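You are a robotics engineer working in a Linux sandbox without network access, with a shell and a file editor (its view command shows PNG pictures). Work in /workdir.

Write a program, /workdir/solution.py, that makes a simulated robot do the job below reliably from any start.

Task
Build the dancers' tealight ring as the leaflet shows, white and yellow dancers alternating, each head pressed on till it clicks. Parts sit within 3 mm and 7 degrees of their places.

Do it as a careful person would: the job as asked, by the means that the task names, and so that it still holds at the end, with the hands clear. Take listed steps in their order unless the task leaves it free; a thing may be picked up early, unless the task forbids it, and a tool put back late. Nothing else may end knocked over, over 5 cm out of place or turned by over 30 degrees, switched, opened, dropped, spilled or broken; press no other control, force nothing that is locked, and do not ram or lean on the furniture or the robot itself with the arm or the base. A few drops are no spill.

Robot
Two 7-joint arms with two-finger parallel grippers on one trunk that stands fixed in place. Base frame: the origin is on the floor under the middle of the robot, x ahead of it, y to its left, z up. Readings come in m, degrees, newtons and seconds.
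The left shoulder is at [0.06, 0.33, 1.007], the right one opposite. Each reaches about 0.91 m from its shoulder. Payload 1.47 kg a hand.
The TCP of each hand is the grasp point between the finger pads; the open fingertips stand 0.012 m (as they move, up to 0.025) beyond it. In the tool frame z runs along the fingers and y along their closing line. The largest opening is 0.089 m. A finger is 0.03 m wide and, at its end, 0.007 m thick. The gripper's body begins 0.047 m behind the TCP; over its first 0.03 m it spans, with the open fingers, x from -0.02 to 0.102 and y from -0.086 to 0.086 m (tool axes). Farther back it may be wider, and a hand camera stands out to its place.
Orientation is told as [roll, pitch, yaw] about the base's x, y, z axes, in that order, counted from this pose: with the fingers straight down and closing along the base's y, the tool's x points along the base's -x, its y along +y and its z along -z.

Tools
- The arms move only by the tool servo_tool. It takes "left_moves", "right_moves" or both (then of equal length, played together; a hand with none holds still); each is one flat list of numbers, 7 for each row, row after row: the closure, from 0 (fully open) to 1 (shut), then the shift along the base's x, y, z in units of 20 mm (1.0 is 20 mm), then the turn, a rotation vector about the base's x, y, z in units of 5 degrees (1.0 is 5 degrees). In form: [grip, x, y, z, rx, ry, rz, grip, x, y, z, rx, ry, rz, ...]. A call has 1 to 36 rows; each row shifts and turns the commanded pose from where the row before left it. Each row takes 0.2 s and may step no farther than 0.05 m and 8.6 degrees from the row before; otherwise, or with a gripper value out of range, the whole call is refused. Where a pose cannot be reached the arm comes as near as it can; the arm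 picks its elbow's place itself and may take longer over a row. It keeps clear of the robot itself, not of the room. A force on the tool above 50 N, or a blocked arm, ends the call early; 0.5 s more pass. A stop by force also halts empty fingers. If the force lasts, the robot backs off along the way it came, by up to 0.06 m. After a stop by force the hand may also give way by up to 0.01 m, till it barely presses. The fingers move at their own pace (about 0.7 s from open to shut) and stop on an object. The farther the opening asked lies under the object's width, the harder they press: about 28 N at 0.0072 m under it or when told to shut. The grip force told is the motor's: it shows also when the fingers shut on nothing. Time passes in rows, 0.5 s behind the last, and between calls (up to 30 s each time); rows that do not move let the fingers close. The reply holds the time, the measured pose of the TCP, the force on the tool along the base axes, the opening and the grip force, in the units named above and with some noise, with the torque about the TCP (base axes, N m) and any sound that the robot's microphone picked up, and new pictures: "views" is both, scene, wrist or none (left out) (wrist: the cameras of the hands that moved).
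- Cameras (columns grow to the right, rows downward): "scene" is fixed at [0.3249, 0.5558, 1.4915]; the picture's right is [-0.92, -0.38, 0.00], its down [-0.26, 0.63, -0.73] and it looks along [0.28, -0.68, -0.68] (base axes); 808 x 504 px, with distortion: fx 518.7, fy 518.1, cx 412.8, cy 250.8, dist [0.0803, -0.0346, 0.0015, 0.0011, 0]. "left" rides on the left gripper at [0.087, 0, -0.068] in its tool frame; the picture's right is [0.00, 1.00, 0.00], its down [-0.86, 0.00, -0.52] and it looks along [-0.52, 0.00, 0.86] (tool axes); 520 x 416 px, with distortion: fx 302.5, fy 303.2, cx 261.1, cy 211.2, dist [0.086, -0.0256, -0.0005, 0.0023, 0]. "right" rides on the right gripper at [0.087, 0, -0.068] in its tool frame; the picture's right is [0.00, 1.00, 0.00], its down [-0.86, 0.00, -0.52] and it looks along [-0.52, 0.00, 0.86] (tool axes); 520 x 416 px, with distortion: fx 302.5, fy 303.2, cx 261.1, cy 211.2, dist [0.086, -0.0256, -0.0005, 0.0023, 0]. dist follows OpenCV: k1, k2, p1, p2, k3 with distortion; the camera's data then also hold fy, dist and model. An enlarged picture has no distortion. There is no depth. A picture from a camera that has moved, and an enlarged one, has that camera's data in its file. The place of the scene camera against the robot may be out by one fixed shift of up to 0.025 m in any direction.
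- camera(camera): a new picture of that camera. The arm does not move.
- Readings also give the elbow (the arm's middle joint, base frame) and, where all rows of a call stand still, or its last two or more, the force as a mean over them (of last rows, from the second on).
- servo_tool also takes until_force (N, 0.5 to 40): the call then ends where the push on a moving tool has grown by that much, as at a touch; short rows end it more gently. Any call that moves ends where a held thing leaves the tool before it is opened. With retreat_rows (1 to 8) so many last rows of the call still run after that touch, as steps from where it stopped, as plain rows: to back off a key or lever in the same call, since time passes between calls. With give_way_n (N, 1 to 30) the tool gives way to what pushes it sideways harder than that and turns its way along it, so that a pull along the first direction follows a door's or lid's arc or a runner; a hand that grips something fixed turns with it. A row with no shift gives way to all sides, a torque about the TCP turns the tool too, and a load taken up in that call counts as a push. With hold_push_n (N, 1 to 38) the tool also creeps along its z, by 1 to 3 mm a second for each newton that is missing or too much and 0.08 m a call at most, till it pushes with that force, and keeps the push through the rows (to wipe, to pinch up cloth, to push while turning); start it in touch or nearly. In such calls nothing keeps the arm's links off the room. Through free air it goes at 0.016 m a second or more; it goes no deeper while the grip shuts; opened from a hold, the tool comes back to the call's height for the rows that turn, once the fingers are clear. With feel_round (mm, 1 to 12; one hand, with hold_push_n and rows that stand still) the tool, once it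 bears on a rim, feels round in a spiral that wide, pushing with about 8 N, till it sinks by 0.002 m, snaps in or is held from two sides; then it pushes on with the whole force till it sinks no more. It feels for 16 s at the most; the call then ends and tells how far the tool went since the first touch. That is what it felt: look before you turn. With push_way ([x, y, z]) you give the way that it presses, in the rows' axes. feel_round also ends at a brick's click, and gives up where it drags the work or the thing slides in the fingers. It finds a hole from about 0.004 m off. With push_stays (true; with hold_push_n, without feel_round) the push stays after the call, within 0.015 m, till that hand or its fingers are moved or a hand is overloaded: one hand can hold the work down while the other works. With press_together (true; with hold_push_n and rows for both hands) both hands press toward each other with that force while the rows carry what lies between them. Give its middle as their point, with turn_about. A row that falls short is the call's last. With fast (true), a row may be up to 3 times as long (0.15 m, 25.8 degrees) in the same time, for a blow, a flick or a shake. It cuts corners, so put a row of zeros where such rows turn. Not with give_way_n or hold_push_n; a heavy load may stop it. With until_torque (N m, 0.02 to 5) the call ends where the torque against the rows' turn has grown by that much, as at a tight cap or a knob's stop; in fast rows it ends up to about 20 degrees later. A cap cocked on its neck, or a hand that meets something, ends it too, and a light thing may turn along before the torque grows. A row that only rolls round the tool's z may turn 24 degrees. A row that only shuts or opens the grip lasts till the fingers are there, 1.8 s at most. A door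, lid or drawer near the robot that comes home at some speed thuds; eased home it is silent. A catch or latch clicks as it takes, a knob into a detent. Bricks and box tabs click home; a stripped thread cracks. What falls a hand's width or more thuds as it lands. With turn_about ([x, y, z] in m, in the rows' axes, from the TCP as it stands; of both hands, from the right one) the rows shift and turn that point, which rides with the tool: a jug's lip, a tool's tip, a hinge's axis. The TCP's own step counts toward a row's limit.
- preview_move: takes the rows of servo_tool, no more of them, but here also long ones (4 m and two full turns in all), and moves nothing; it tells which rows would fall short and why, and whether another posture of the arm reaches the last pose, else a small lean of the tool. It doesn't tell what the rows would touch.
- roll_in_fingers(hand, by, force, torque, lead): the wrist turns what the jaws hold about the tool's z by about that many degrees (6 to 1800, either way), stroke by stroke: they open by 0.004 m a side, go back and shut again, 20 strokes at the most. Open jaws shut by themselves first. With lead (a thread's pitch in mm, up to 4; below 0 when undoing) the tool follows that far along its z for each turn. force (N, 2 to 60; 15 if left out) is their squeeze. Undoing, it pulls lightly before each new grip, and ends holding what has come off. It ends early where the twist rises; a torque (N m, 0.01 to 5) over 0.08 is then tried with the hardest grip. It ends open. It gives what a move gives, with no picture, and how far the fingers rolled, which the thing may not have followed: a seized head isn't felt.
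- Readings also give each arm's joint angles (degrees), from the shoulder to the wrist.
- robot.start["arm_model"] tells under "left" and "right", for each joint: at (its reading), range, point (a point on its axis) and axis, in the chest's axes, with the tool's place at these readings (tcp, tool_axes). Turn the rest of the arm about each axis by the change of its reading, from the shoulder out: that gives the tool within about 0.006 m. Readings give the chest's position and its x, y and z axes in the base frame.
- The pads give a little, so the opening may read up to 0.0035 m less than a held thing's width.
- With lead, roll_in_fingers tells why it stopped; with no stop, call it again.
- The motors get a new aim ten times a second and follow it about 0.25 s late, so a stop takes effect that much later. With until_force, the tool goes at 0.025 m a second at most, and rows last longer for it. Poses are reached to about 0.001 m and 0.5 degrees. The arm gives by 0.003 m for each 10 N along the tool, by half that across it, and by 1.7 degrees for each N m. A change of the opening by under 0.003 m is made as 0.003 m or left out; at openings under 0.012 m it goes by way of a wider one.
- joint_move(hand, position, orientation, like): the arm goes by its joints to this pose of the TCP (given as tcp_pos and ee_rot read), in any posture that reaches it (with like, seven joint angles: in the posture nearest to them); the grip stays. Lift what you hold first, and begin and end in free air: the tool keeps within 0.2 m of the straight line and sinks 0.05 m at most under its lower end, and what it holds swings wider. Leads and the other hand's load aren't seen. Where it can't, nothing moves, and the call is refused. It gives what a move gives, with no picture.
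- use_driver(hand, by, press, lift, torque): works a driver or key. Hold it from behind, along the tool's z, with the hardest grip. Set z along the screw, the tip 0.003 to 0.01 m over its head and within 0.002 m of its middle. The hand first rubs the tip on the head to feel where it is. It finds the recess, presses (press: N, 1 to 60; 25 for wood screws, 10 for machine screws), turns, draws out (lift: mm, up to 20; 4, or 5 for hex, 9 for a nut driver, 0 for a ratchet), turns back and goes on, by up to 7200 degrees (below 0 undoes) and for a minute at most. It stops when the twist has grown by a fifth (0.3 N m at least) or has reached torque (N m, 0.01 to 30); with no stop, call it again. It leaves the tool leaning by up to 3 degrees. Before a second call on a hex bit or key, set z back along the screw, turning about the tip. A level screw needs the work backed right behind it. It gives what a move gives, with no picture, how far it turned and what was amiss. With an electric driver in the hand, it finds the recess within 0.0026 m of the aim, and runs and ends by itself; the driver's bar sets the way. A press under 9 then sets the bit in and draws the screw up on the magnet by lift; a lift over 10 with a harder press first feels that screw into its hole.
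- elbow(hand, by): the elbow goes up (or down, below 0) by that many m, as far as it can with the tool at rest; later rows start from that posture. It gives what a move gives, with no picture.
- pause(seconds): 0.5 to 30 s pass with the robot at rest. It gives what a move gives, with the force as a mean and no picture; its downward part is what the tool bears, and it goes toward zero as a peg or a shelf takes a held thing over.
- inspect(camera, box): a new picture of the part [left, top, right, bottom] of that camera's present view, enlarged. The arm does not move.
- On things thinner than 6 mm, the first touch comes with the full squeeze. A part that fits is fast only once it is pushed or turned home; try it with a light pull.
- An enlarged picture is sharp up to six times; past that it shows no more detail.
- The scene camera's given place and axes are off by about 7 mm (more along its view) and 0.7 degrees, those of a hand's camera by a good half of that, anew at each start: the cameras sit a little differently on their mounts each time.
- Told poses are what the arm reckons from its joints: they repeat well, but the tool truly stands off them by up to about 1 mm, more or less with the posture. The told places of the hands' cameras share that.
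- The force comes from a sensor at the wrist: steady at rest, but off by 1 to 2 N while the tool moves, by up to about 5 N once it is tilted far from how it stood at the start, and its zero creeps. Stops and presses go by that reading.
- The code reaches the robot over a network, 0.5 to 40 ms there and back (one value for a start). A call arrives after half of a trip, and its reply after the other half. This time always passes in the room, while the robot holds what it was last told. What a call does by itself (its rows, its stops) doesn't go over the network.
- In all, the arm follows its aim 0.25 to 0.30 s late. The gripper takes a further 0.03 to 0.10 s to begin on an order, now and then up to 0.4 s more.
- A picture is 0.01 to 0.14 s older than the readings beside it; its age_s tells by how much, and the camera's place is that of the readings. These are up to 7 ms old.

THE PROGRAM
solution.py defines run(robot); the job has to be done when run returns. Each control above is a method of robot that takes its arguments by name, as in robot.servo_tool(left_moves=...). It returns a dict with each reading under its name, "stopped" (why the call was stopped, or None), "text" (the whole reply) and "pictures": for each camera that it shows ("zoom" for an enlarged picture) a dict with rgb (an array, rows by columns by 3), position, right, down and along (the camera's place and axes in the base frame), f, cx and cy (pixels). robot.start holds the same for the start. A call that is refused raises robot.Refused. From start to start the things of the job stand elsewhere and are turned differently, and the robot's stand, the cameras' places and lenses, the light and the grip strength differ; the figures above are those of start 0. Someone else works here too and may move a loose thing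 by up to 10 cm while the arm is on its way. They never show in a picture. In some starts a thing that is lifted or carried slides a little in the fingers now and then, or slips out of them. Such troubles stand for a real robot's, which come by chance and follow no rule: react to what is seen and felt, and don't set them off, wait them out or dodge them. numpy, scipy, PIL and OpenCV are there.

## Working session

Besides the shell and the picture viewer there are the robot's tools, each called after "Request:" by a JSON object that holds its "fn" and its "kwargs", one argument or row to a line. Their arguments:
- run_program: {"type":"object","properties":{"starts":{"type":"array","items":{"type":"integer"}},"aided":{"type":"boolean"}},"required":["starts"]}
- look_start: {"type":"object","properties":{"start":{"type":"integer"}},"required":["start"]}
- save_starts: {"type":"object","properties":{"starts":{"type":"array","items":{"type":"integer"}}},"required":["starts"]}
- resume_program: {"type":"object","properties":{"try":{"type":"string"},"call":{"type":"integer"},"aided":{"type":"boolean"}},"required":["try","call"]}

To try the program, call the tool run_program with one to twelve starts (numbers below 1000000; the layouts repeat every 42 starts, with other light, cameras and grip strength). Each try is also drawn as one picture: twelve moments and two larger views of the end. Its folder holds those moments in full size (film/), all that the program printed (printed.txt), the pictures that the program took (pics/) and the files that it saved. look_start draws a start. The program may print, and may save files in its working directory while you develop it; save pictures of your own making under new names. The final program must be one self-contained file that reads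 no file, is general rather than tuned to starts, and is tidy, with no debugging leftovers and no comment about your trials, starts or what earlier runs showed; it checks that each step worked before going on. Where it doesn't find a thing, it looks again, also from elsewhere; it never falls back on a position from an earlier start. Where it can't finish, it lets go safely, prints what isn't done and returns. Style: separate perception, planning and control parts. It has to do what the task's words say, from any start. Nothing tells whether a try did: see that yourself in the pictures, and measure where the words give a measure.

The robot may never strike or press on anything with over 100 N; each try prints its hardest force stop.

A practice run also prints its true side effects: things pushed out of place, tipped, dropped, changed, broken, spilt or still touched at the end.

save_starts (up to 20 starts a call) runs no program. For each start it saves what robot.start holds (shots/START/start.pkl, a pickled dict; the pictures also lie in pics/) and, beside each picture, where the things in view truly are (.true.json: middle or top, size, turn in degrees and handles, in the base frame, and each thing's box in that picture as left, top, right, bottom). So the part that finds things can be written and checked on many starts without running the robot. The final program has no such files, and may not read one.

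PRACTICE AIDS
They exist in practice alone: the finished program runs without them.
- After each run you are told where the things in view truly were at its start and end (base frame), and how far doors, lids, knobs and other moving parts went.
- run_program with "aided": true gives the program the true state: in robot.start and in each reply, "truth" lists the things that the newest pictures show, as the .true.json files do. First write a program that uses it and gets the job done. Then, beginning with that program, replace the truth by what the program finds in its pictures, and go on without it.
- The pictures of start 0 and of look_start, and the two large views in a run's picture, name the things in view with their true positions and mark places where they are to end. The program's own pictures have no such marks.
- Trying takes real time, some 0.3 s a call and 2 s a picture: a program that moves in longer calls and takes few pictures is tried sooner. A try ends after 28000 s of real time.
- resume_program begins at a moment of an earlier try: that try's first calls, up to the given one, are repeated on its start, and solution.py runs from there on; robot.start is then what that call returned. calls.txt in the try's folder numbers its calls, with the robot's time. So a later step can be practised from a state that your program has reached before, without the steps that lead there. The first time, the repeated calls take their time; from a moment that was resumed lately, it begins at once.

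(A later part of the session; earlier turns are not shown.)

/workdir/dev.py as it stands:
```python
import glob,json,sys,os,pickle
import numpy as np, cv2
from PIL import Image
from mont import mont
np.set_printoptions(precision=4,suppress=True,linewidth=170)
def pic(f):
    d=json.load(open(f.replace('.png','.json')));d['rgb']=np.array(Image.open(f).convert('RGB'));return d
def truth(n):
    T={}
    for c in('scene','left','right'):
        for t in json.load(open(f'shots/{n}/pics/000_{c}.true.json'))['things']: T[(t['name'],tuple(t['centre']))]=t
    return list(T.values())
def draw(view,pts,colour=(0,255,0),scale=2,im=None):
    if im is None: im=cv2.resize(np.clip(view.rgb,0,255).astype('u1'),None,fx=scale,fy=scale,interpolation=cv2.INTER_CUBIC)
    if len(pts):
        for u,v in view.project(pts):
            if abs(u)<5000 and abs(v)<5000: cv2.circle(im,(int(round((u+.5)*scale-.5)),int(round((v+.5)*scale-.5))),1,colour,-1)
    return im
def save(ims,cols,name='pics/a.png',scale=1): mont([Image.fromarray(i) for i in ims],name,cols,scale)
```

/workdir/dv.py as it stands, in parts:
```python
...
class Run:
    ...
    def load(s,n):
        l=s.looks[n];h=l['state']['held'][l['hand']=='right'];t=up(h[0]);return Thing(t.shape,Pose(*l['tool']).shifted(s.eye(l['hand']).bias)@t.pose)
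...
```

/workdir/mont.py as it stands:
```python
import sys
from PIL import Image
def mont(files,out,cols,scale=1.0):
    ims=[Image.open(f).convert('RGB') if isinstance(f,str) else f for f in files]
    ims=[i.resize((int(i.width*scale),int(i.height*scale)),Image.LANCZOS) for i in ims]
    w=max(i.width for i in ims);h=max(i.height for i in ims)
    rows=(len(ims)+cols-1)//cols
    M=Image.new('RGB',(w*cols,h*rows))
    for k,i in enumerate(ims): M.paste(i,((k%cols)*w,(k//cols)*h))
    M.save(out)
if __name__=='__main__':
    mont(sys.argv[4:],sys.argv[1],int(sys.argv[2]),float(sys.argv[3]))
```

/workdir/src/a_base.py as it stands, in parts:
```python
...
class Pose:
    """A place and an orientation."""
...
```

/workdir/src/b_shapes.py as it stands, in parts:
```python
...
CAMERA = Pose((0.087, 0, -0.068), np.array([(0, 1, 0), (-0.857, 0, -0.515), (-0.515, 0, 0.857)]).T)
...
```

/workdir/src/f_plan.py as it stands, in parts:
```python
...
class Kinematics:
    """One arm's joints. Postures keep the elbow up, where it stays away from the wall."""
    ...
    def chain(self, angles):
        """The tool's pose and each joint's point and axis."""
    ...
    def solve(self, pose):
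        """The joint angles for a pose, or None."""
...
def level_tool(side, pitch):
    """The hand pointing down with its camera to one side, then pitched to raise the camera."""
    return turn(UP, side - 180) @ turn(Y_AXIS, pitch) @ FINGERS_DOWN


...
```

```bash
cd /workdir; echo S8; sed -n '14,18p' runs/014_start8/log.txt | cut -c1-250; grep -B3 -m1 '!!!!' runs/014_start8/log.txt | cut -c1-250; grep -A12 "STEP filled 0" runs/014_start8/log.txt | grep -v look | sed -n 1,14p| cut -c1-200; echo S0; sed -n '17,48p' runs/014_start0/log.txt | grep -v "look " | cut -c1-200; echo S1;  grep -B8 -m1 '!!!!' runs/014_start1/log.txt | cut -c1-200; echo S3; grep -B12 -m1 '!!!!' runs/014_start3/log.txt | grep -v "look " | cut -c1-200
```

```text
S8
[ 14   20.5]     . joint r   -> [ 0.4007 -0.0006  1.0964] F [ 0.3 -0.3  0.8] w 0.0888  
[ 15   20.5]     look survey
[ 16   22.9]     . joint r   -> [ 0.4094 -0.2014  1.1139] F [ 0.1 -0.3  0.4] w 0.0888 stopped (right hand): the arm was blocked; the commanded pose is now t 
[ 16   22.9] !!!! TROUBLE the right hand met something @ get_to_know/survey/swing/call
[ 17   23.6]     . joint l   -> [0.27   0.4998 1.1301] F [ 0.2 -0.6  0.1] w 0.0888  
[ 14   20.5]     . joint r   -> [ 0.4007 -0.0006  1.0964] F [ 0.3 -0.3  0.8] w 0.0888  
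[ 15   20.5]     look survey
[ 16   22.9]     . joint r   -> [ 0.4094 -0.2014  1.1139] F [ 0.1 -0.3  0.4] w 0.0888 stopped (right hand): the arm was blocked; the commanded pose is now t 
[ 16   22.9] !!!! TROUBLE the right hand met something @ get_to_know/survey/swing/call
[ 91  123.9] ==== STEP filled 0 real 118
[ 91  123.9] disc_place [0.5372 0.1124 0.74  ] (0.0s)
[ 91  123.9] ==== STEP filled 0 real 118
[ 92  134.7]     . joint l   -> [0.4213 0.0528 0.8918] F [ 0.1 -0.5 -0.4] w 0.0888  
[ 94  136.5]     . joint l   -> [0.3587 0.0362 0.8919] F [ 0.  -0.5 -0.2] w 0.0888  
[ 95  136.5] studied holder [0.3844 0.0687 0.7523] lean 0.9 yaw 2.4 sc 0.93 | err [-0.6  0.7  0.3] tilt 0 yaw -78.0 (0.1s)
[ 95  136.5] transfer left grip [ 0.  0. 35.] pitch 0 open 0.066 [[0.385 0.068 0.775] tilt 1 cam -43 c1] [[0.537 0.112 0.783] tilt 0 cam -25 c0] (0.0s)
[ 96  137.8]     . servo l 2r g0.26 d[0. 0. 0.]  -> [0.3588 0.0361 0.8918] F [ 0.2 -0.5 -0.3] w 0.066  
[ 97  139.5]     . joint l   -> [0.3851 0.0686 0.8943] F [-0.1 -0.3 -0.4] w 0.066  
[ 98  139.5] confirmed holder [0.3849 0.0682 0.7522] lean 0.8 yaw 2.4 sc 0.00 | err [-0.1  0.2  0.2] tilt 0 yaw -78.0 (0.0s)
[ 99  141.2]     . servo l 5r g0.26 d[   0.1   -1.  -121.4]  -> [0.3849 0.0673 0.7977] F [-0.2 -0.2 -0.3] w 0.066  
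--
[100  141.2] ==== STEP filled 0 real 129
[101  142.8]     . servo l 5r g0.26 d[  0.    0.  101.1]  -> [0.3845 0.0673 0.8782] F [-0.4 -0.6 -0.2] w 0.066  
S0
[ 16   20.7] find_disc disc [ 0.6921 -0.0318  0.749 ] lean 0.0 yaw 6.5 sc 0.68 | err [ 5.1 -2.8  0. ] tilt 0 yaw -83.0 ; leaflet [ 0.8551 -0.0196  0.8699] lean 0.0 yaw -0.1 sc 0.84 (2.0s)
[ 17   26.0]     . joint l   -> [0.2701 0.4998 1.1297] F [-0.2 -0.3 -0.2] w 0.0888  
[ 18   29.9]     . joint r   -> [ 0.695  -0.0281  0.885 ] F [0.1 0.  0.2] w 0.0888  
[ 20   30.7]     . joint l   -> [0.2701 0.4998 1.1297] F [ 0.  -0.2 -0.3] w 0.0888  
[ 21   32.6]     . joint r   -> [0.6753 0.0039 0.8789] F [0.2 0.2 0.1] w 0.0888  
[ 23   33.4]     . joint l   -> [0.2701 0.4998 1.1297] F [-0.1  0.  -0.4] w 0.0888  
[ 24   35.5]     . joint r   -> [ 0.6876 -0.0316  0.8849] F [0.1 0.7 0. ] w 0.0888  
[ 26   36.3]     . joint l   -> [0.2701 0.4998 1.1297] F [-0.2  0.  -0.2] w 0.0888  
[ 27   39.0]     . joint r   -> [ 0.6505 -0.0913  0.864 ] F [-0.7 -0.3 -0.6] w 0.0888  
[ 29   39.8]     . joint l   -> [0.2701 0.4998 1.1297] F [-0.2  0.1 -0.3] w 0.0888  
[ 30   41.8]     . joint r   -> [ 0.694  -0.0358  0.8843] F [ 0.   0.2 -0.1] w 0.0888  
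[ 32   42.6]     . joint l   -> [0.2701 0.4998 1.1297] F [ 0.1 -0.1 -0.3] w 0.0888  
[ 33   44.5]     . joint r   -> [ 0.6962 -0.0315  0.8846] F [ 0.   0.6 -0.2] w 0.0888  
[ 34   44.5] calibrate 6 views disc [ 0.6881 -0.0292  0.749 ] lean 0.0 yaw 6.4 sc 0.90 | err [ 1.1 -0.2  0. ] tilt 0 yaw -83.0 mount [ 1.1943 -0.2928 -2.7043] [-0.3553 -0.4053 -0.1389] bias 1.6 (0.2s)
[ 35   48.5]     . joint r   -> [ 0.2996 -0.3306  1.1283] F [0.5 0.4 0.1] w 0.0888  
[ 36   50.9]     . joint l   -> [0.6684 0.0045 0.8786] F [0.1 0.4 0. ] w 0.0888  
[ 38   52.8]     . joint l   -> [0.6262 0.0218 0.9211] F [-0.1 -0.5  0.4] w 0.0888  
[ 39   54.6]     . joint l   -> [ 0.6157 -0.0299  0.8642] F [ 0.  -0.2  0.5] w 0.0888  
[ 40   54.6] calibrate TROUBLE the pictures of the disc do not agree
[ 40   54.6] !!!! TROUBLE the pictures of the disc do not agree @ get_to_know/calibrate
[ 41   57.6]     . joint l   -> [0.27   0.4995 1.1296] F [-0.1  0.2  0. ] w 0.0888  
[ 42   59.1]     . joint l   -> [0.3712 0.3565 1.0968] F [-0.2  0.7  0.4] w 0.0888  
[ 44   61.0]     . joint l   -> [0.6314 0.357  1.0968] F [ 0.4 -0.3  0.2] w 0.0888  
S1
[202  260.2] follow_disc disc [0.4928 0.0176 0.749 ] lean 0.0 yaw 17.0 sc 0.86 | err [ 0.8 -0.4  0. ] tilt 0 yaw -73.0 (0.0s)
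[203  261.9]     . servo l 5r g1.00 d[   0.4    1.4 -106.9]  -> [ 0.4793 -0.0404  0.8548] F [-0.3  0.   0.2] w 0.008  
[204  261.9]     look insert
[204  261.9] in_hand white dancer [ 0.4787 -0.0404  0.8172] lean 0.3 yaw 166.8 sc 0.37 | err [-0.3 -0.4  7.2] tilt 0 yaw -13.0 change [-0.   0.2 -0.1] (0.0s)
[204  261.9] follow_disc disc [0.4929 0.0176 0.749 ] lean 0.0 yaw 16.9 sc 0.81 | err [ 0.9 -0.4  0. ] tilt 0 yaw -73.0 (0.0s)
[205  262.9]     . servo l 2r g1.00 d[  0.8  -2.7 -26.4]  -> [ 0.4806 -0.043   0.8455] F [-1.9  0.9  6.5] w 0.008  
[206  263.9]     . servo l 2r g1.00 d[-1.8  2.5 -7.8]  -> [ 0.4807 -0.0431  0.8454] F [ 0.   0.9 11.2] w 0.008  
[207  264.9]     . servo l 2r g1.00 d[-2.   2.7 -7.6]  -> [ 0.4809 -0.043   0.8454] F [-1.3  0.5 16.8] w 0.008  
[207  264.9] !!!! TROUBLE the left arm fell short @ fill/insert/move
S3
[178  220.5]     . servo l 2r g0.78 d[ 0.  0. 40.]  -> [0.5823 0.0573 0.8465] F [ 0.2 -0.2  0.5] w 0.0192  
[179  221.6]     . servo l 3r g0.78 d[ 0.   0.  55.7]  -> [0.5815 0.0574 0.8845] F [ 0.3 -0.1  0. ] w 0.0192  
[180  221.6] seen_at_seat white dancer [0.5824 0.0566 0.7919] lean 0.1 yaw -142.9 sc 0.64 | err [ 0.4 -0.4  0.9] tilt 0 yaw -143.0 (0.0s)
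[180  221.6] holds True (0.0s)
[180  221.6] ==== STEP filled 5 real 212
[180  221.6] two_lookouts left (0.0s)
[181  224.0]     . joint l   -> [0.4924 0.2905 0.919 ] F [ 0.4 -0.3  0.4] w 0.0192  
[183  226.6]     . joint l   -> [0.4434 0.2859 0.9195] F [-0.1 -0.3  0.5] w 0.0192  
[184  226.6] studied white dancer [0.4656 0.2614 0.7438] lean 90.9 yaw 160.1 sc 0.06 | err [-39.4  21.4 -47.2] tilt 0 yaw -93.0 (1.4s)
[184  226.6] !!!! TROUBLE no loose white dancer is in sight @ fill/choose
```

View /workdir/runs/014_start8/film.png

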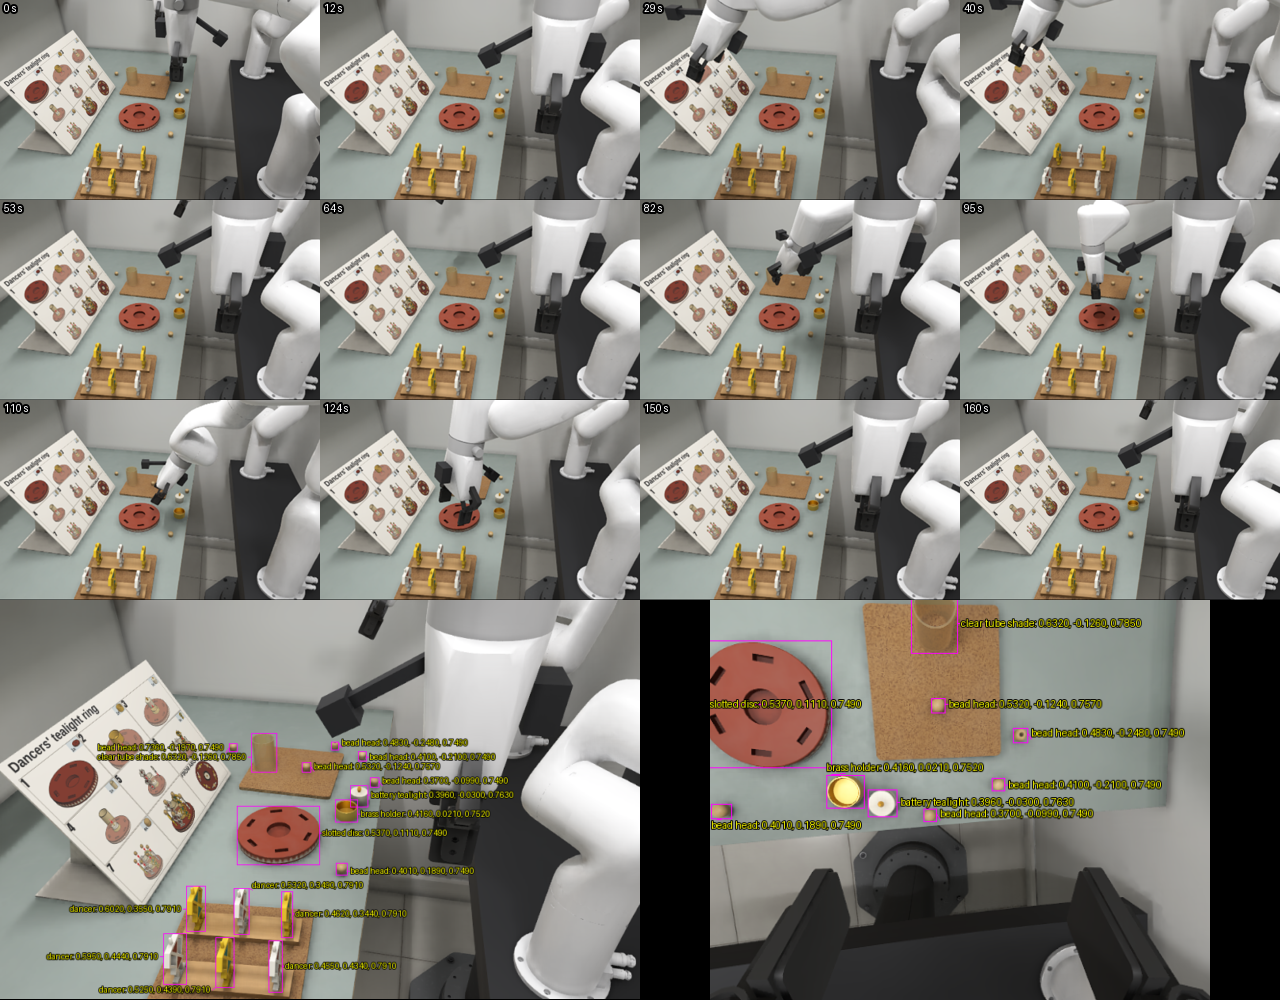

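```bash
cd /workdir; grep "blocked" runs/014_start8/log.txt | cut -c1-100; grep -B2 "blocked" runs/014_start8/log.txt | grep joint | cut -c1-70 | head -12; cat > t8.py <<'E'
from dv import *
s=pickle.load(open('shots/8/start.pkl','rb'));K=Kinematics(s,'right');print(s['chest position'],K.shoulder,s['right_joint angles'],s['right_elbow'])
rot=level_tool(0,31)
A=K.solve(Pose(np.array((.44,0,1.2))-rot@CAMERA.pos,rot));B=K.solve(Pose((.3,-.33,1.13),level_tool(0,0)))
for q in np.linspace(A,B,6):
    t,p,a=K.chain(q);print(np.round(q),t.pos,'elbow',p[3],'wrist',p[5])
R=Run('014_start8');T=R.d['table'];print(T['low'],T['high'])
E
python t8.py; python mont.py pics/a.png 2 .8 runs/014_start8/pics/000_scene.png $(ls runs/014_start8/film/*.png | sed -n '3p;5p;12p')
```

```text
[ 16   22.9]     . joint r   -> [ 0.4094 -0.2014  1.1139] F [ 0.1 -0.3  0.4] w 0.0888 stopped (right
[ 24   34.4]     . joint r   -> [ 0.3606 -0.2925  1.0987] F [0.1 0.1 0.6] w 0.0888 stopped (right ha
[ 40   53.0]     . joint r   -> [ 0.4158 -0.1303  1.1023] F [-0.3 -0.4  0.3] w 0.0888 stopped (right
[116  160.0]     . joint r   -> [ 0.3922 -0.1111  1.1032] F [ 0.  -0.4  0.7] w 0.0888 stopped (right
[ 14   20.5]     . joint r   -> [ 0.4007 -0.0006  1.0964] F [ 0.3 -0.3
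[ 16   22.9]     . joint r   -> [ 0.4094 -0.2014  1.1139] F [ 0.1 -0.3
[ 23   31.8]     . joint l   -> [0.2706 0.4996 1.1303] F [-0.2 -0.2 -0
[ 24   34.4]     . joint r   -> [ 0.3606 -0.2925  1.0987] F [0.1 0.1 0
[ 38   51.0]     . joint r   -> [ 0.4037 -0.0398  1.0976] F [ 0.  -0.2
[ 40   53.0]     . joint r   -> [ 0.4158 -0.1303  1.1023] F [-0.3 -0.4
[114  158.6]     . joint r   -> [ 0.3616 -0.0069  1.0955] F [ 0.1 -0.3
[116  160.0]     . joint r   -> [ 0.3922 -0.1111  1.1032] F [ 0.  -0.4
[0.0001, -0.0001, 1.0071] [ 0.0601 -0.3301  1.0071] [22.8, -0.2, 4.4, 103.0, -0.1, 77.2, -152.9] [0.106, -0.3061, 1.3001]
[ 54. -16.   0. 121. -29.  60.  66.] [ 0.4004 -0.      1.0969] elbow [ 0.0425 -0.3548  1.3033] wrist [ 0.2466 -0.0693  1.2923]
[ 44. -22.   0. 122. -23.  67.  53.] [ 0.4204 -0.0955  1.1068] elbow [ 0.0174 -0.3708  1.2989] wrist [ 0.2715 -0.129   1.3151]
[ 33. -27.   0. 123. -17.  75.  40.] [ 0.4136 -0.1811  1.1142] elbow [-0.0132 -0.3771  1.2918] wrist [ 0.2801 -0.189   1.335 ]
[ 22. -33.   0. 124. -12.  82.  26.] [ 0.3865 -0.2505  1.1199] elbow [-0.0461 -0.3726  1.282 ] wrist [ 0.2734 -0.2448  1.352 ]
[ 11. -38.   0. 125.  -6.  90.  13.] [ 0.3463 -0.3004  1.125 ] elbow [-0.0779 -0.3568  1.2695] wrist [ 0.2536 -0.2927  1.3659]
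[  0. -44.   0. 126.  -0.  98.   0.] [ 0.3  -0.33  1.13] elbow [-0.1053 -0.3303  1.2546] wrist [ 0.2239 -0.3299  1.3768]
[ 0.348 -0.492  0.   ] [1.03  0.732 0.   ]
```

View /workdir/pics/a.png

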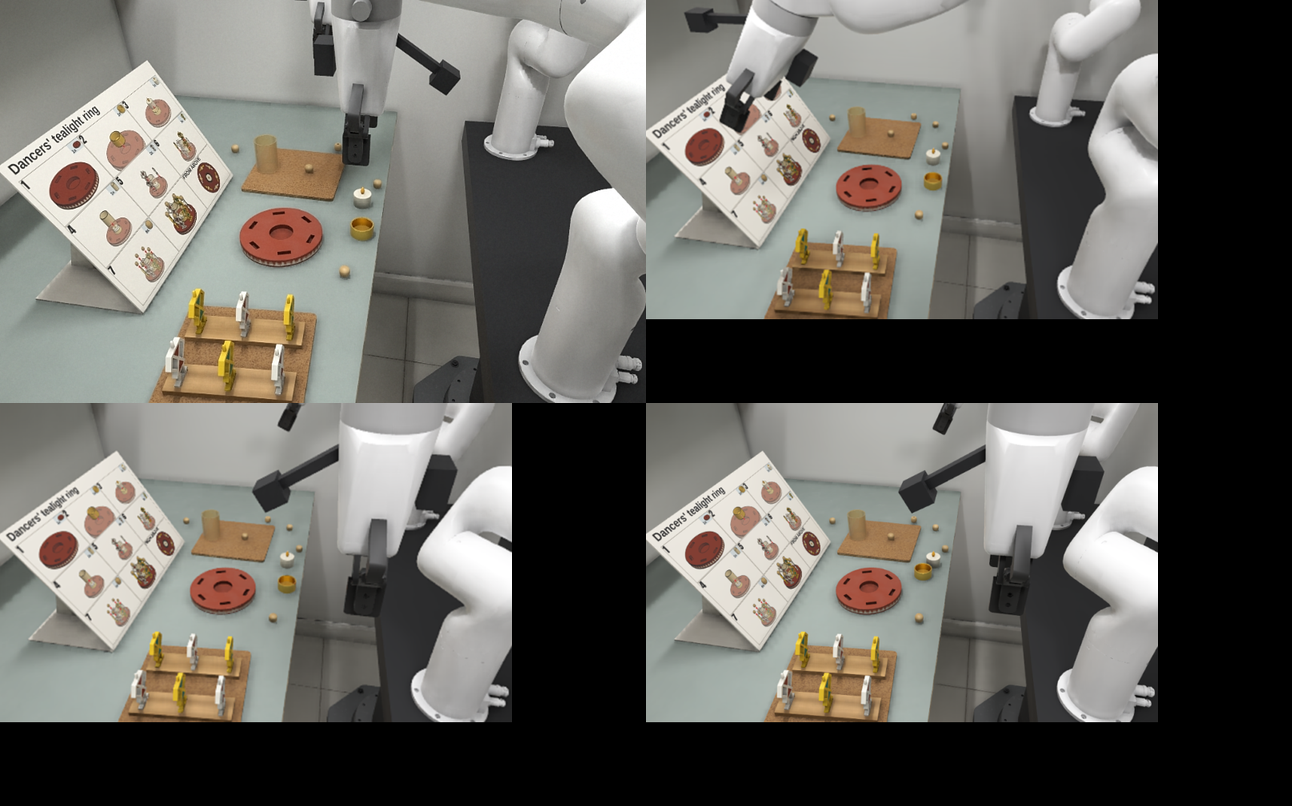

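```bash
cd /workdir && wc -l src/*.py tail.py
```

```text
  112 src/a_base.py
  317 src/b_shapes.py
  276 src/c_view.py
  174 src/d_survey.py
  140 src/e_scene.py
  454 src/f_plan.py
  118 src/g_control.py
  361 src/h_job.py
  191 tail.py
 2143 total
```

```bash
cd /workdir && cat src/a_base.py src/b_shapes.py
```

```text
"""Builds the dancers' tealight ring with two arms, guided by the cameras on the hands.

The file has five parts: shapes, perception, planning, control and the job itself.
Lengths are in metres and, unless a name says otherwise, angles in degrees.
"""
import collections
import copy
import functools
import itertools

import cv2
import numpy as np
from scipy.spatial.transform import Rotation

MM = 0.001
X_AXIS, Y_AXIS, UP = np.eye(3)
FINGERS_DOWN = np.diag([-1.0, 1.0, -1.0])


class Trouble(Exception):
    """A step did not work out. shape names the kind of part, if any, that may have fallen."""

    def __init__(self, message, shape=None):
        super().__init__(message)
        self.shape = shape


def unit(vector):
    vector = np.asarray(vector, float)
    return vector / np.maximum(np.linalg.norm(vector, axis=-1, keepdims=True), 1e-12)


def spin(vector):
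    """The rotation matrix of a rotation vector given in radians."""
    return cv2.Rodrigues(np.asarray(vector, float))[0]


def turn(axis, degrees):
    return spin(unit(axis) * np.radians(degrees))


def turn_between(start, end):
    """The rotation vector, in degrees, that takes one orientation to another."""
    return Rotation.from_matrix(end @ start.T).as_rotvec(degrees=True)


def swing_onto(start, end):
    """The shortest rotation that takes one direction to another."""
    axis = np.cross(start, end)
    if np.linalg.norm(axis) < 1e-9:
        return np.eye(3) if np.dot(start, end) > 0 else turn(square_to(start), 180)
    return spin(unit(axis) * np.arctan2(np.linalg.norm(axis), np.dot(start, end)))


def square_to(direction):
    return unit(np.cross(direction, X_AXIS if abs(direction[0]) < 0.7 else Y_AXIS))


def angle_between(a, b):
    return float(np.degrees(np.arccos(np.clip(unit(a) @ unit(b), -1, 1))))


def heading(degrees):
    radians = np.radians(degrees)
    return np.stack([np.cos(radians), np.sin(radians), np.zeros_like(radians)], axis=-1)


def bearing(vector):
    return float(np.degrees(np.arctan2(vector[1], vector[0])))


def wrap(degrees, period=360.0):
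    return (degrees + period / 2) % period - period / 2


def at_height(point, z):
    return np.array([point[0], point[1], z], float)


def apart(a, b):
    """The distance of two points as seen from above."""
    return float(np.hypot(a[0] - b[0], a[1] - b[1]))


class Pose:
    """A place and an orientation."""

    def __init__(self, pos=(0, 0, 0), rot=None):
        self.pos = np.array(pos, float)
        self.rot = np.eye(3) if rot is None else np.array(rot, float)

    def __matmul__(self, other):
        return Pose(self.pos + self.rot @ other.pos, self.rot @ other.rot)

    def inverse(self):
        return Pose(-self.rot.T @ self.pos, self.rot.T)

    def to_world(self, points):
        return np.asarray(points, float) @ self.rot.T + self.pos

    def to_local(self, points):
        return (np.asarray(points, float) - self.pos) @ self.rot

    def shifted(self, shift):
        return Pose(self.pos + shift, self.rot)

    def turned(self, rot, about):
        return Pose(about + rot @ (self.pos - about), rot @ self.rot)

    @property
    def axis(self):
        return self.rot[:, 2]


# ======================================================================================
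# Shapes: the parts, the leaflet and the hand. A part's origin is the middle of its foot.
# ======================================================================================

TABLE = 0.740
MAT = TABLE + 8 * MM
CLUTTER = TABLE + 105 * MM


def ring(radius, z, count):
    """Points on a level circle, with its directions there."""
    angles = np.arange(count) * 360 / count
    return heading(angles) * radius + UP * z, heading(angles + 90)


def dotted(starts, ends, step):
    """Points spread on straight pieces, with the pieces' directions."""
    starts, ways = np.asarray(starts, float), np.subtract(ends, starts)
    counts = np.maximum(1, np.linalg.norm(ways, axis=1) // step).astype(int)
    piece = np.repeat(np.arange(len(starts)), counts)
    share = np.concatenate([(np.arange(count) + 0.5) / count for count in counts])
    return starts[piece] + share[:, None] * ways[piece], unit(ways)[piece]


def dotted_loop(corners, step):
    return dotted(corners, np.roll(corners, -1, axis=0), step)


def joined(pieces):
    return tuple(np.concatenate(column) for column in zip(*pieces))


def silhouette(vertices, eye, count):
    """The outline of a convex body as seen from the eye."""
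    rays = vertices - eye
    ahead = unit(rays.mean(axis=0))
    right = square_to(ahead)
    flat = rays @ np.array([right, np.cross(ahead, right)]).T / (rays @ ahead)[:, None]
    loop = cv2.convexHull(flat.astype(np.float32), returnPoints=False)[:, 0]
    loop = np.append(loop, loop[0])
    run = np.append(0, np.cumsum(np.linalg.norm(np.diff(flat[loop], axis=0), axis=1)))

    def at(shares):
        return np.stack([np.interp(shares % 1 * run[-1], run, column)
                         for column in vertices[loop].T], axis=1)

    shares = np.arange(count) / count
    return at(shares), unit(at(shares + 0.2 / count) - at(shares - 0.2 / count))


def lathe(profile, count):
    return np.concatenate([ring(radius * MM, z * MM, count)[0] for radius, z in profile])


def box_skin(low, high, step):
    """Points on the faces of a box."""
    sides = [np.linspace(a, b, int(np.ceil((b - a) / step)) + 1) for a, b in zip(low, high)]
    grid = np.stack(np.meshgrid(*sides, indexing="ij"), axis=-1).reshape(-1, 3)
    return grid[(np.isclose(grid, low) | np.isclose(grid, high)).any(axis=1)]


class Shape:
    """What the cameras and the planner need to know of a thing.

    edges(eye) gives the points and directions of the lines seen from a place. spots(eye)
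    gives points of the thing's main colour and, if it has one, of its second. tints bounds
    these colours: the logarithms of red and of blue over green, less the table top's.
    """

    def __init__(self, name, width, height, cloud, tints):
        self.name, self.width, self.height = name, width * MM, height * MM
        self.cloud, self.tints = cloud, np.array(tints, float).reshape(-1, 2, 2)
        self.middle = UP * self.height / 2

    def leaning(self):
        return [turn(heading(way), 14) @ rot for way in range(0, 360, 45) for rot in self.standing()]

    def resting(self, rot):
        """The pose, turned so, on a floor at height zero with the middle over the origin."""
        return Pose(at_height(-rot @ self.middle, -(self.cloud @ rot[2]).min()), rot)


class Round(Shape):
    """A turned part, given in mm by its outline, the circles on its top and a tip on it."""

    def __init__(self, name, outline, circles, tints, spot_radius, tip=()):
        corners = np.array([(0, 0, 0), *((r, 0, z) for r, z in (*outline, *tip)),
                            (0, 0, (tip or outline)[-1][1])], float)
        dense = np.vstack([corners, dotted(corners[:-1], corners[1:], 2.0)[0]])
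        cloud = np.concatenate([ring(r * MM, z * MM, max(1, int(3.2 * r)))[0] for r, _, z in dense])
        super().__init__(name, 2 * corners[:, 0].max(), outline[-1][1], cloud, tints)
        self.body = lathe(outline, 60)
        self.tip = lathe(tip, 16) if tip else None
        self.circles, self.spot_radius = circles, spot_radius * MM

    def edges(self, eye):
        pieces = [silhouette(self.body, eye, 56)]
        if eye[2] > self.height:
            pieces += [ring(radius * MM, z * MM, 36) for radius, z in self.circles]
            if self.tip is not None:
                pieces.append(silhouette(self.tip, eye, 10))
        return joined(pieces)

    def spots(self, eye):
        ahead = unit(eye - self.middle)
        body = self.middle + ring(self.spot_radius, 0, 8)[0] @ swing_onto(UP, ahead).T
        if self.tip is None or eye[2] < self.height:
            return [body]
        return [body, ring(MM, self.height + 7 * MM, 4)[0]]

    def standing(self):
        return [np.eye(3)]

    def toppled(self):
        return [turn(heading(yaw), 90) for yaw in range(0, 360, 15)] + [turn(X_AXIS, 180)]


class Disc(Shape):
    SLOT_RADIUS, SLOT_LENGTH, SLOT_WIDTH = 61.1 * MM, 24.6 * MM, 8.55 * MM
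    RECESS_RADIUS, DEPTH = 23.35 * MM, 10 * MM

    def __init__(self):
        outline = [(80, 0), (80, 18), *((radius, 18) for radius in range(78, 23, -2))]
        super().__init__("disc", 160, 18, lathe(outline, 240), [(0.45, 1.2), (-0.3, 0.05)])
        half = np.array([(1, 1, 0), (-1, 1, 0), (-1, -1, 0), (1, -1, 0)]) / 2
        mouth = half * (self.SLOT_LENGTH, self.SLOT_WIDTH, 0) + UP * self.DEPTH
        self.lines = joined([ring(self.width / 2, self.height - MM, 72),
                             ring(self.RECESS_RADIUS, self.height, 30),
                             *(dotted_loop(self.slot(k).to_world(mouth), 2.7 * MM)
                               for k in range(6))])

    def slot(self, index):
        """The pose of a dancer that stands in this slot."""
        foot = at_height(heading(60.0 * index) * self.SLOT_RADIUS, self.height - self.DEPTH)
        return Pose(foot, turn(UP, 60.0 * index + 90))

    def edges(self, eye):
        return self.lines

    def spots(self, eye):
        return [ring(42 * MM, self.height, 12)[0]]

    def standing(self):
        return [turn(UP, yaw) for yaw in range(0, 60, 5)]


class Dancer(Shape):
    """A flat figure: x runs along its width, y through its thickness."""

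    THICKNESS, SHOULDERS, ELBOWS = 8 * MM, 76 * MM, (25.9 * MM, 58.6 * MM)
    HALF_OUTLINE = [(12, 0), (12, 10), (16, 10), (16, 14), (8.1, 14), (8.9, 30), (15.8, 30),
                    (11, 39), (25.9, 58.6), (15.8, 76)]
    ARM_WINDOW = [(9.1, 41.8), (21.4, 58.8), (13.6, 72), (2.5, 53)]
    LEG_WINDOW = [(4.1, 14), (4.9, 30), (-4.9, 30), (-4.1, 14)]
    INLAYS = [[(9.6, 33.4), (0, 49), (-9.6, 33.4)], [(9.6, 72.6), (-9.6, 72.6), (0, 57)]]

    def __init__(self, name, tints):
        def mirrored(corners):
            return [(-x, z) for x, z in reversed(corners)]

        def in_space(corners):
            return np.array([(x, 0, z) for x, z in corners]) * MM

        outline = self.HALF_OUTLINE + mirrored(self.HALF_OUTLINE)
        cuts = [outline, self.ARM_WINDOW, mirrored(self.ARM_WINDOW), self.LEG_WINDOW]
        self.solid = np.zeros((400, 320), np.uint8)
        cv2.fillPoly(self.solid, [np.rint(np.array(cut) * 4 + (160, 40)).astype(np.int32)
                                  for cut in cuts], 1)
        self.solid = cv2.erode(self.solid, np.ones((3, 3), np.uint8))
        self.cut = joined([dotted_loop(in_space(cut), 4 * MM) for cut in cuts])
        self.inlay = joined([dotted_loop(in_space(inlay), 3 * MM) for inlay in self.INLAYS])
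        self.side = Y_AXIS * self.THICKNESS / 2
        corners = in_space(outline)
        self.across = dotted(corners - self.side, corners + self.side, 2.6 * MM)
        self.peg = lathe([(2.5, 76), (2.5, 84.5), (1.8, 86.3), (0.5, 87)], 16)
        rim = np.vstack([corners, dotted_loop(corners, 1.5 * MM)[0]])
        cloud = np.vstack([rim + share * self.side for share in (-1, -0.5, 0, 0.5, 1)] + [self.peg])
        super().__init__(name, 52, 87, cloud, tints)

    def edges(self, eye):
        near = self.side * np.sign(eye[1])
        pieces = [(self.cut[0] + near, self.cut[1]), (self.cut[0] - near, self.cut[1]), self.across]
        if abs(eye[1]) > 0.15 * np.linalg.norm(eye - self.middle):
            pieces.append((self.inlay[0] + near, self.inlay[1]))
        peg = silhouette(self.peg, eye, 14)
        points, ways = joined(pieces + [tuple(column[peg[0][:, 2] > 78 * MM] for column in peg)])
        seen = ~self.hides(points, eye)
        return points[seen], ways[seen]

    def hides(self, points, eye):
        steps = np.geomspace(1 * MM, 70 * MM, 22)[:, None]
        path = points[:, None] + unit(eye - points)[:, None] * steps
        columns = np.clip(path[..., 0] / MM * 4 + 160.5, 0, 319).astype(int)
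        rows = np.clip(path[..., 2] / MM * 4 + 40.5, 0, 399).astype(int)
        within = np.abs(path[..., 1]) < self.THICKNESS / 2 + 1e-6
        return (within & (self.solid[rows, columns] > 0)).any(axis=1)

    def spots(self, eye):
        upper = np.array([(6, 0, 75), (12, 0, 75), (17.5, 0, 69), (21, 0, 63)]) * MM
        near = self.side * np.sign(eye[1])
        body = np.vstack([upper, upper * (-1, 1, 1)]) + near / 2
        if abs(eye[1]) < 0.3 * np.linalg.norm(eye - self.middle):
            return [body]
        return [body, np.array([(0, 0, 68), (0, 0, 66), (0, 0, 40), (0, 0, 38)]) * MM + near]

    def standing(self):
        return [turn(UP, yaw) for yaw in range(0, 180, 10)]

    def toppled(self):
        return [turn(UP, yaw) @ turn(X_AXIS, lean) for yaw in range(0, 360, 10) for lean in (90, 72, 50)]


class Leaflet(Shape):
    """The stand's sloping sheet: y runs along its lower edge and x points behind it."""

    SHEET, LEAN = (0.42, 0.30), 30

    def __init__(self):
        width, length = self.SHEET
        rise = turn(Y_AXIS, self.LEAN) @ UP * length
        self.corners = np.array([Y_AXIS * width / 2 * side + rise * top
                                 for side, top in ((1, 0), (-1, 0), (-1, 1), (1, 1))])
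        across, up = np.meshgrid(np.arange(-width / 2, width / 2, 1.4 * MM), np.linspace(0, 1, 200))
        sheet = across.reshape(-1, 1) * Y_AXIS + up.reshape(-1, 1) * rise
        prop = sheet * (-1, 1, 1) + X_AXIS * 2 * rise[0]
        super().__init__("leaflet", width / MM, rise[2] / MM, np.vstack([sheet, prop]),
                         [(0.04, 0.2), (-0.1, 0.06)])
        self.lines = dotted_loop(self.corners, 12 * MM)

    def edges(self, eye):
        return self.lines

    def spots(self, eye):
        centre = self.corners.mean(axis=0)
        return [centre + 0.93 * (dotted_loop(self.corners, 50 * MM)[0] - centre)]

    def standing(self):
        return [turn(UP, yaw) for yaw in range(-45, 46, 3)]


DISC, LEAFLET = Disc(), Leaflet()
HOLDER = Round("holder", [(21.9, 0), (22.9, 1), (22.9, 23), (21.9, 24)], [(22.9, 23), (19.8, 22.8)],
               [(0.05, 0.8), (-2.5, -0.35)], 16)
TEALIGHT = Round("tealight", [(18.4, 0), (19, 0.7), (19, 27), (18.3, 27.6)], [(18.8, 27.3)],
                 [(0.035, 0.2), (-0.16, 0.04), (0.15, 0.8), (-2.0, -0.2)], 12,
                 tip=[(2.5, 27.6), (4.35, 33.5), (0.4, 45)])
TUBE = Round("tube", [(26.5, 0), (26.5, 75)], [(26.5, 75), (24.3, 75)],
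             [(0.04, 0.5), (-0.55, -0.07)], 21)
HEAD = Round("head", [(5.2, 0), (8, 2.2), (9.5, 5.4), (9.5, 13.6), (8, 16.8), (5.2, 19)], [],
             [(0.13, 0.34), (-0.42, -0.12)], 4)
WHITE = Dancer("white dancer", [(0.0, 0.25), (-0.18, 0.06), (0.2, 1.5), (-0.4, 0.1)])
YELLOW = Dancer("yellow dancer", [(0.05, 0.5), (-2.5, -0.45), (-1.5, 0.03), (-1.0, 0.1)])

# A seat: the part, its pose on the disc, how deep it goes in and the seat that guides it.
Seat = collections.namedtuple("Seat", "shape pose depth base")
RECESS = Seat(HOLDER, Pose(UP * 8 * MM), 10 * MM, None)
SLOTS = [Seat((WHITE, YELLOW)[k % 2], DISC.slot(k), 10 * MM, None) for k in (0, 2, 4, 1, 3, 5)]
PEGS = [Seat(HEAD, slot.pose.shifted(UP * Dancer.SHOULDERS), 11 * MM, slot) for slot in SLOTS]
SEATS = [RECESS, Seat(TEALIGHT, Pose(UP * 13 * MM), 19 * MM, RECESS),
         Seat(TUBE, Pose(UP * 18 * MM), 14 * MM, RECESS), *SLOTS, *PEGS]


class Thing:
    """A shape at a pose; score tells how well the pictures bore it out."""

    def __init__(self, shape, pose, score=0.0):
        self.shape, self.pose, self.score = shape, pose, score

    @property
    def middle(self):
        return self.pose.to_world(self.shape.middle)

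    @property
    def cloud(self):
        return self.pose.to_world(self.shape.cloud)

    @property
    def lean(self):
        return angle_between(self.pose.axis, UP)


WIDEST = 0.0888
CAMERA = Pose((0.087, 0, -0.068), np.array([(0, 1, 0), (-0.857, 0, -0.515), (-0.515, 0, 0.857)]).T)


def fingertips(opening):
    """How far the fingertips stand beyond the tool's point; they swing on 55 mm links."""
    return float(np.sqrt(0.055 ** 2 - (opening / 2 - 0.009) ** 2) - 0.030)


def finger_boxes(opening):
    """Boxes round both fingers and their links, in the tool's frame, each as two corners."""
    pad, tip = opening / 2 / MM, fingertips(opening) / MM
    boxes = [((-12, pad, tip - 3), (12, pad + 7, tip)),
             ((-16, pad, tip - 45), (16, pad + 7, tip - 3)),
             ((-9, pad + 7, tip - 45), (9, pad + 14, tip - 8)),
             ((-16, pad, tip - 70), (16, pad + 23, tip - 40)),
             ((-12, 10, -75), (12, pad + 36, tip - 54)),
             ((-12, 10, -80), (12, 62 + 0.56 * pad, -38))]
    boxes = np.array(boxes) * MM
    return np.concatenate([boxes, np.sort(boxes * (1, -1, 1), axis=1)])


BODY_BOXES = np.array([((-31, -55, -150), (41, 55, -44)), ((-60, -24, -120), (-27, 24, -76)),
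                       ((66, -28, -105), (106, 28, -58)), ((30, -12, -150), (90, 12, -90))]) * MM


@functools.lru_cache(maxsize=None)
def hand_points(opening):
    """Points on the hand's skin, in the tool's frame, and which of them are off the fingers."""
    boxes = finger_boxes(opening)
    slim = boxes[:, 1, 2] > 0
    fingers = np.vstack([box_skin(*box, 6 * MM) for box in boxes[slim]])
    body = np.vstack([box_skin(*box, 15 * MM) for box in (*boxes[~slim], *BODY_BOXES)])
    return np.vstack([fingers, body]), np.arange(len(fingers) + len(body)) >= len(fingers)
```

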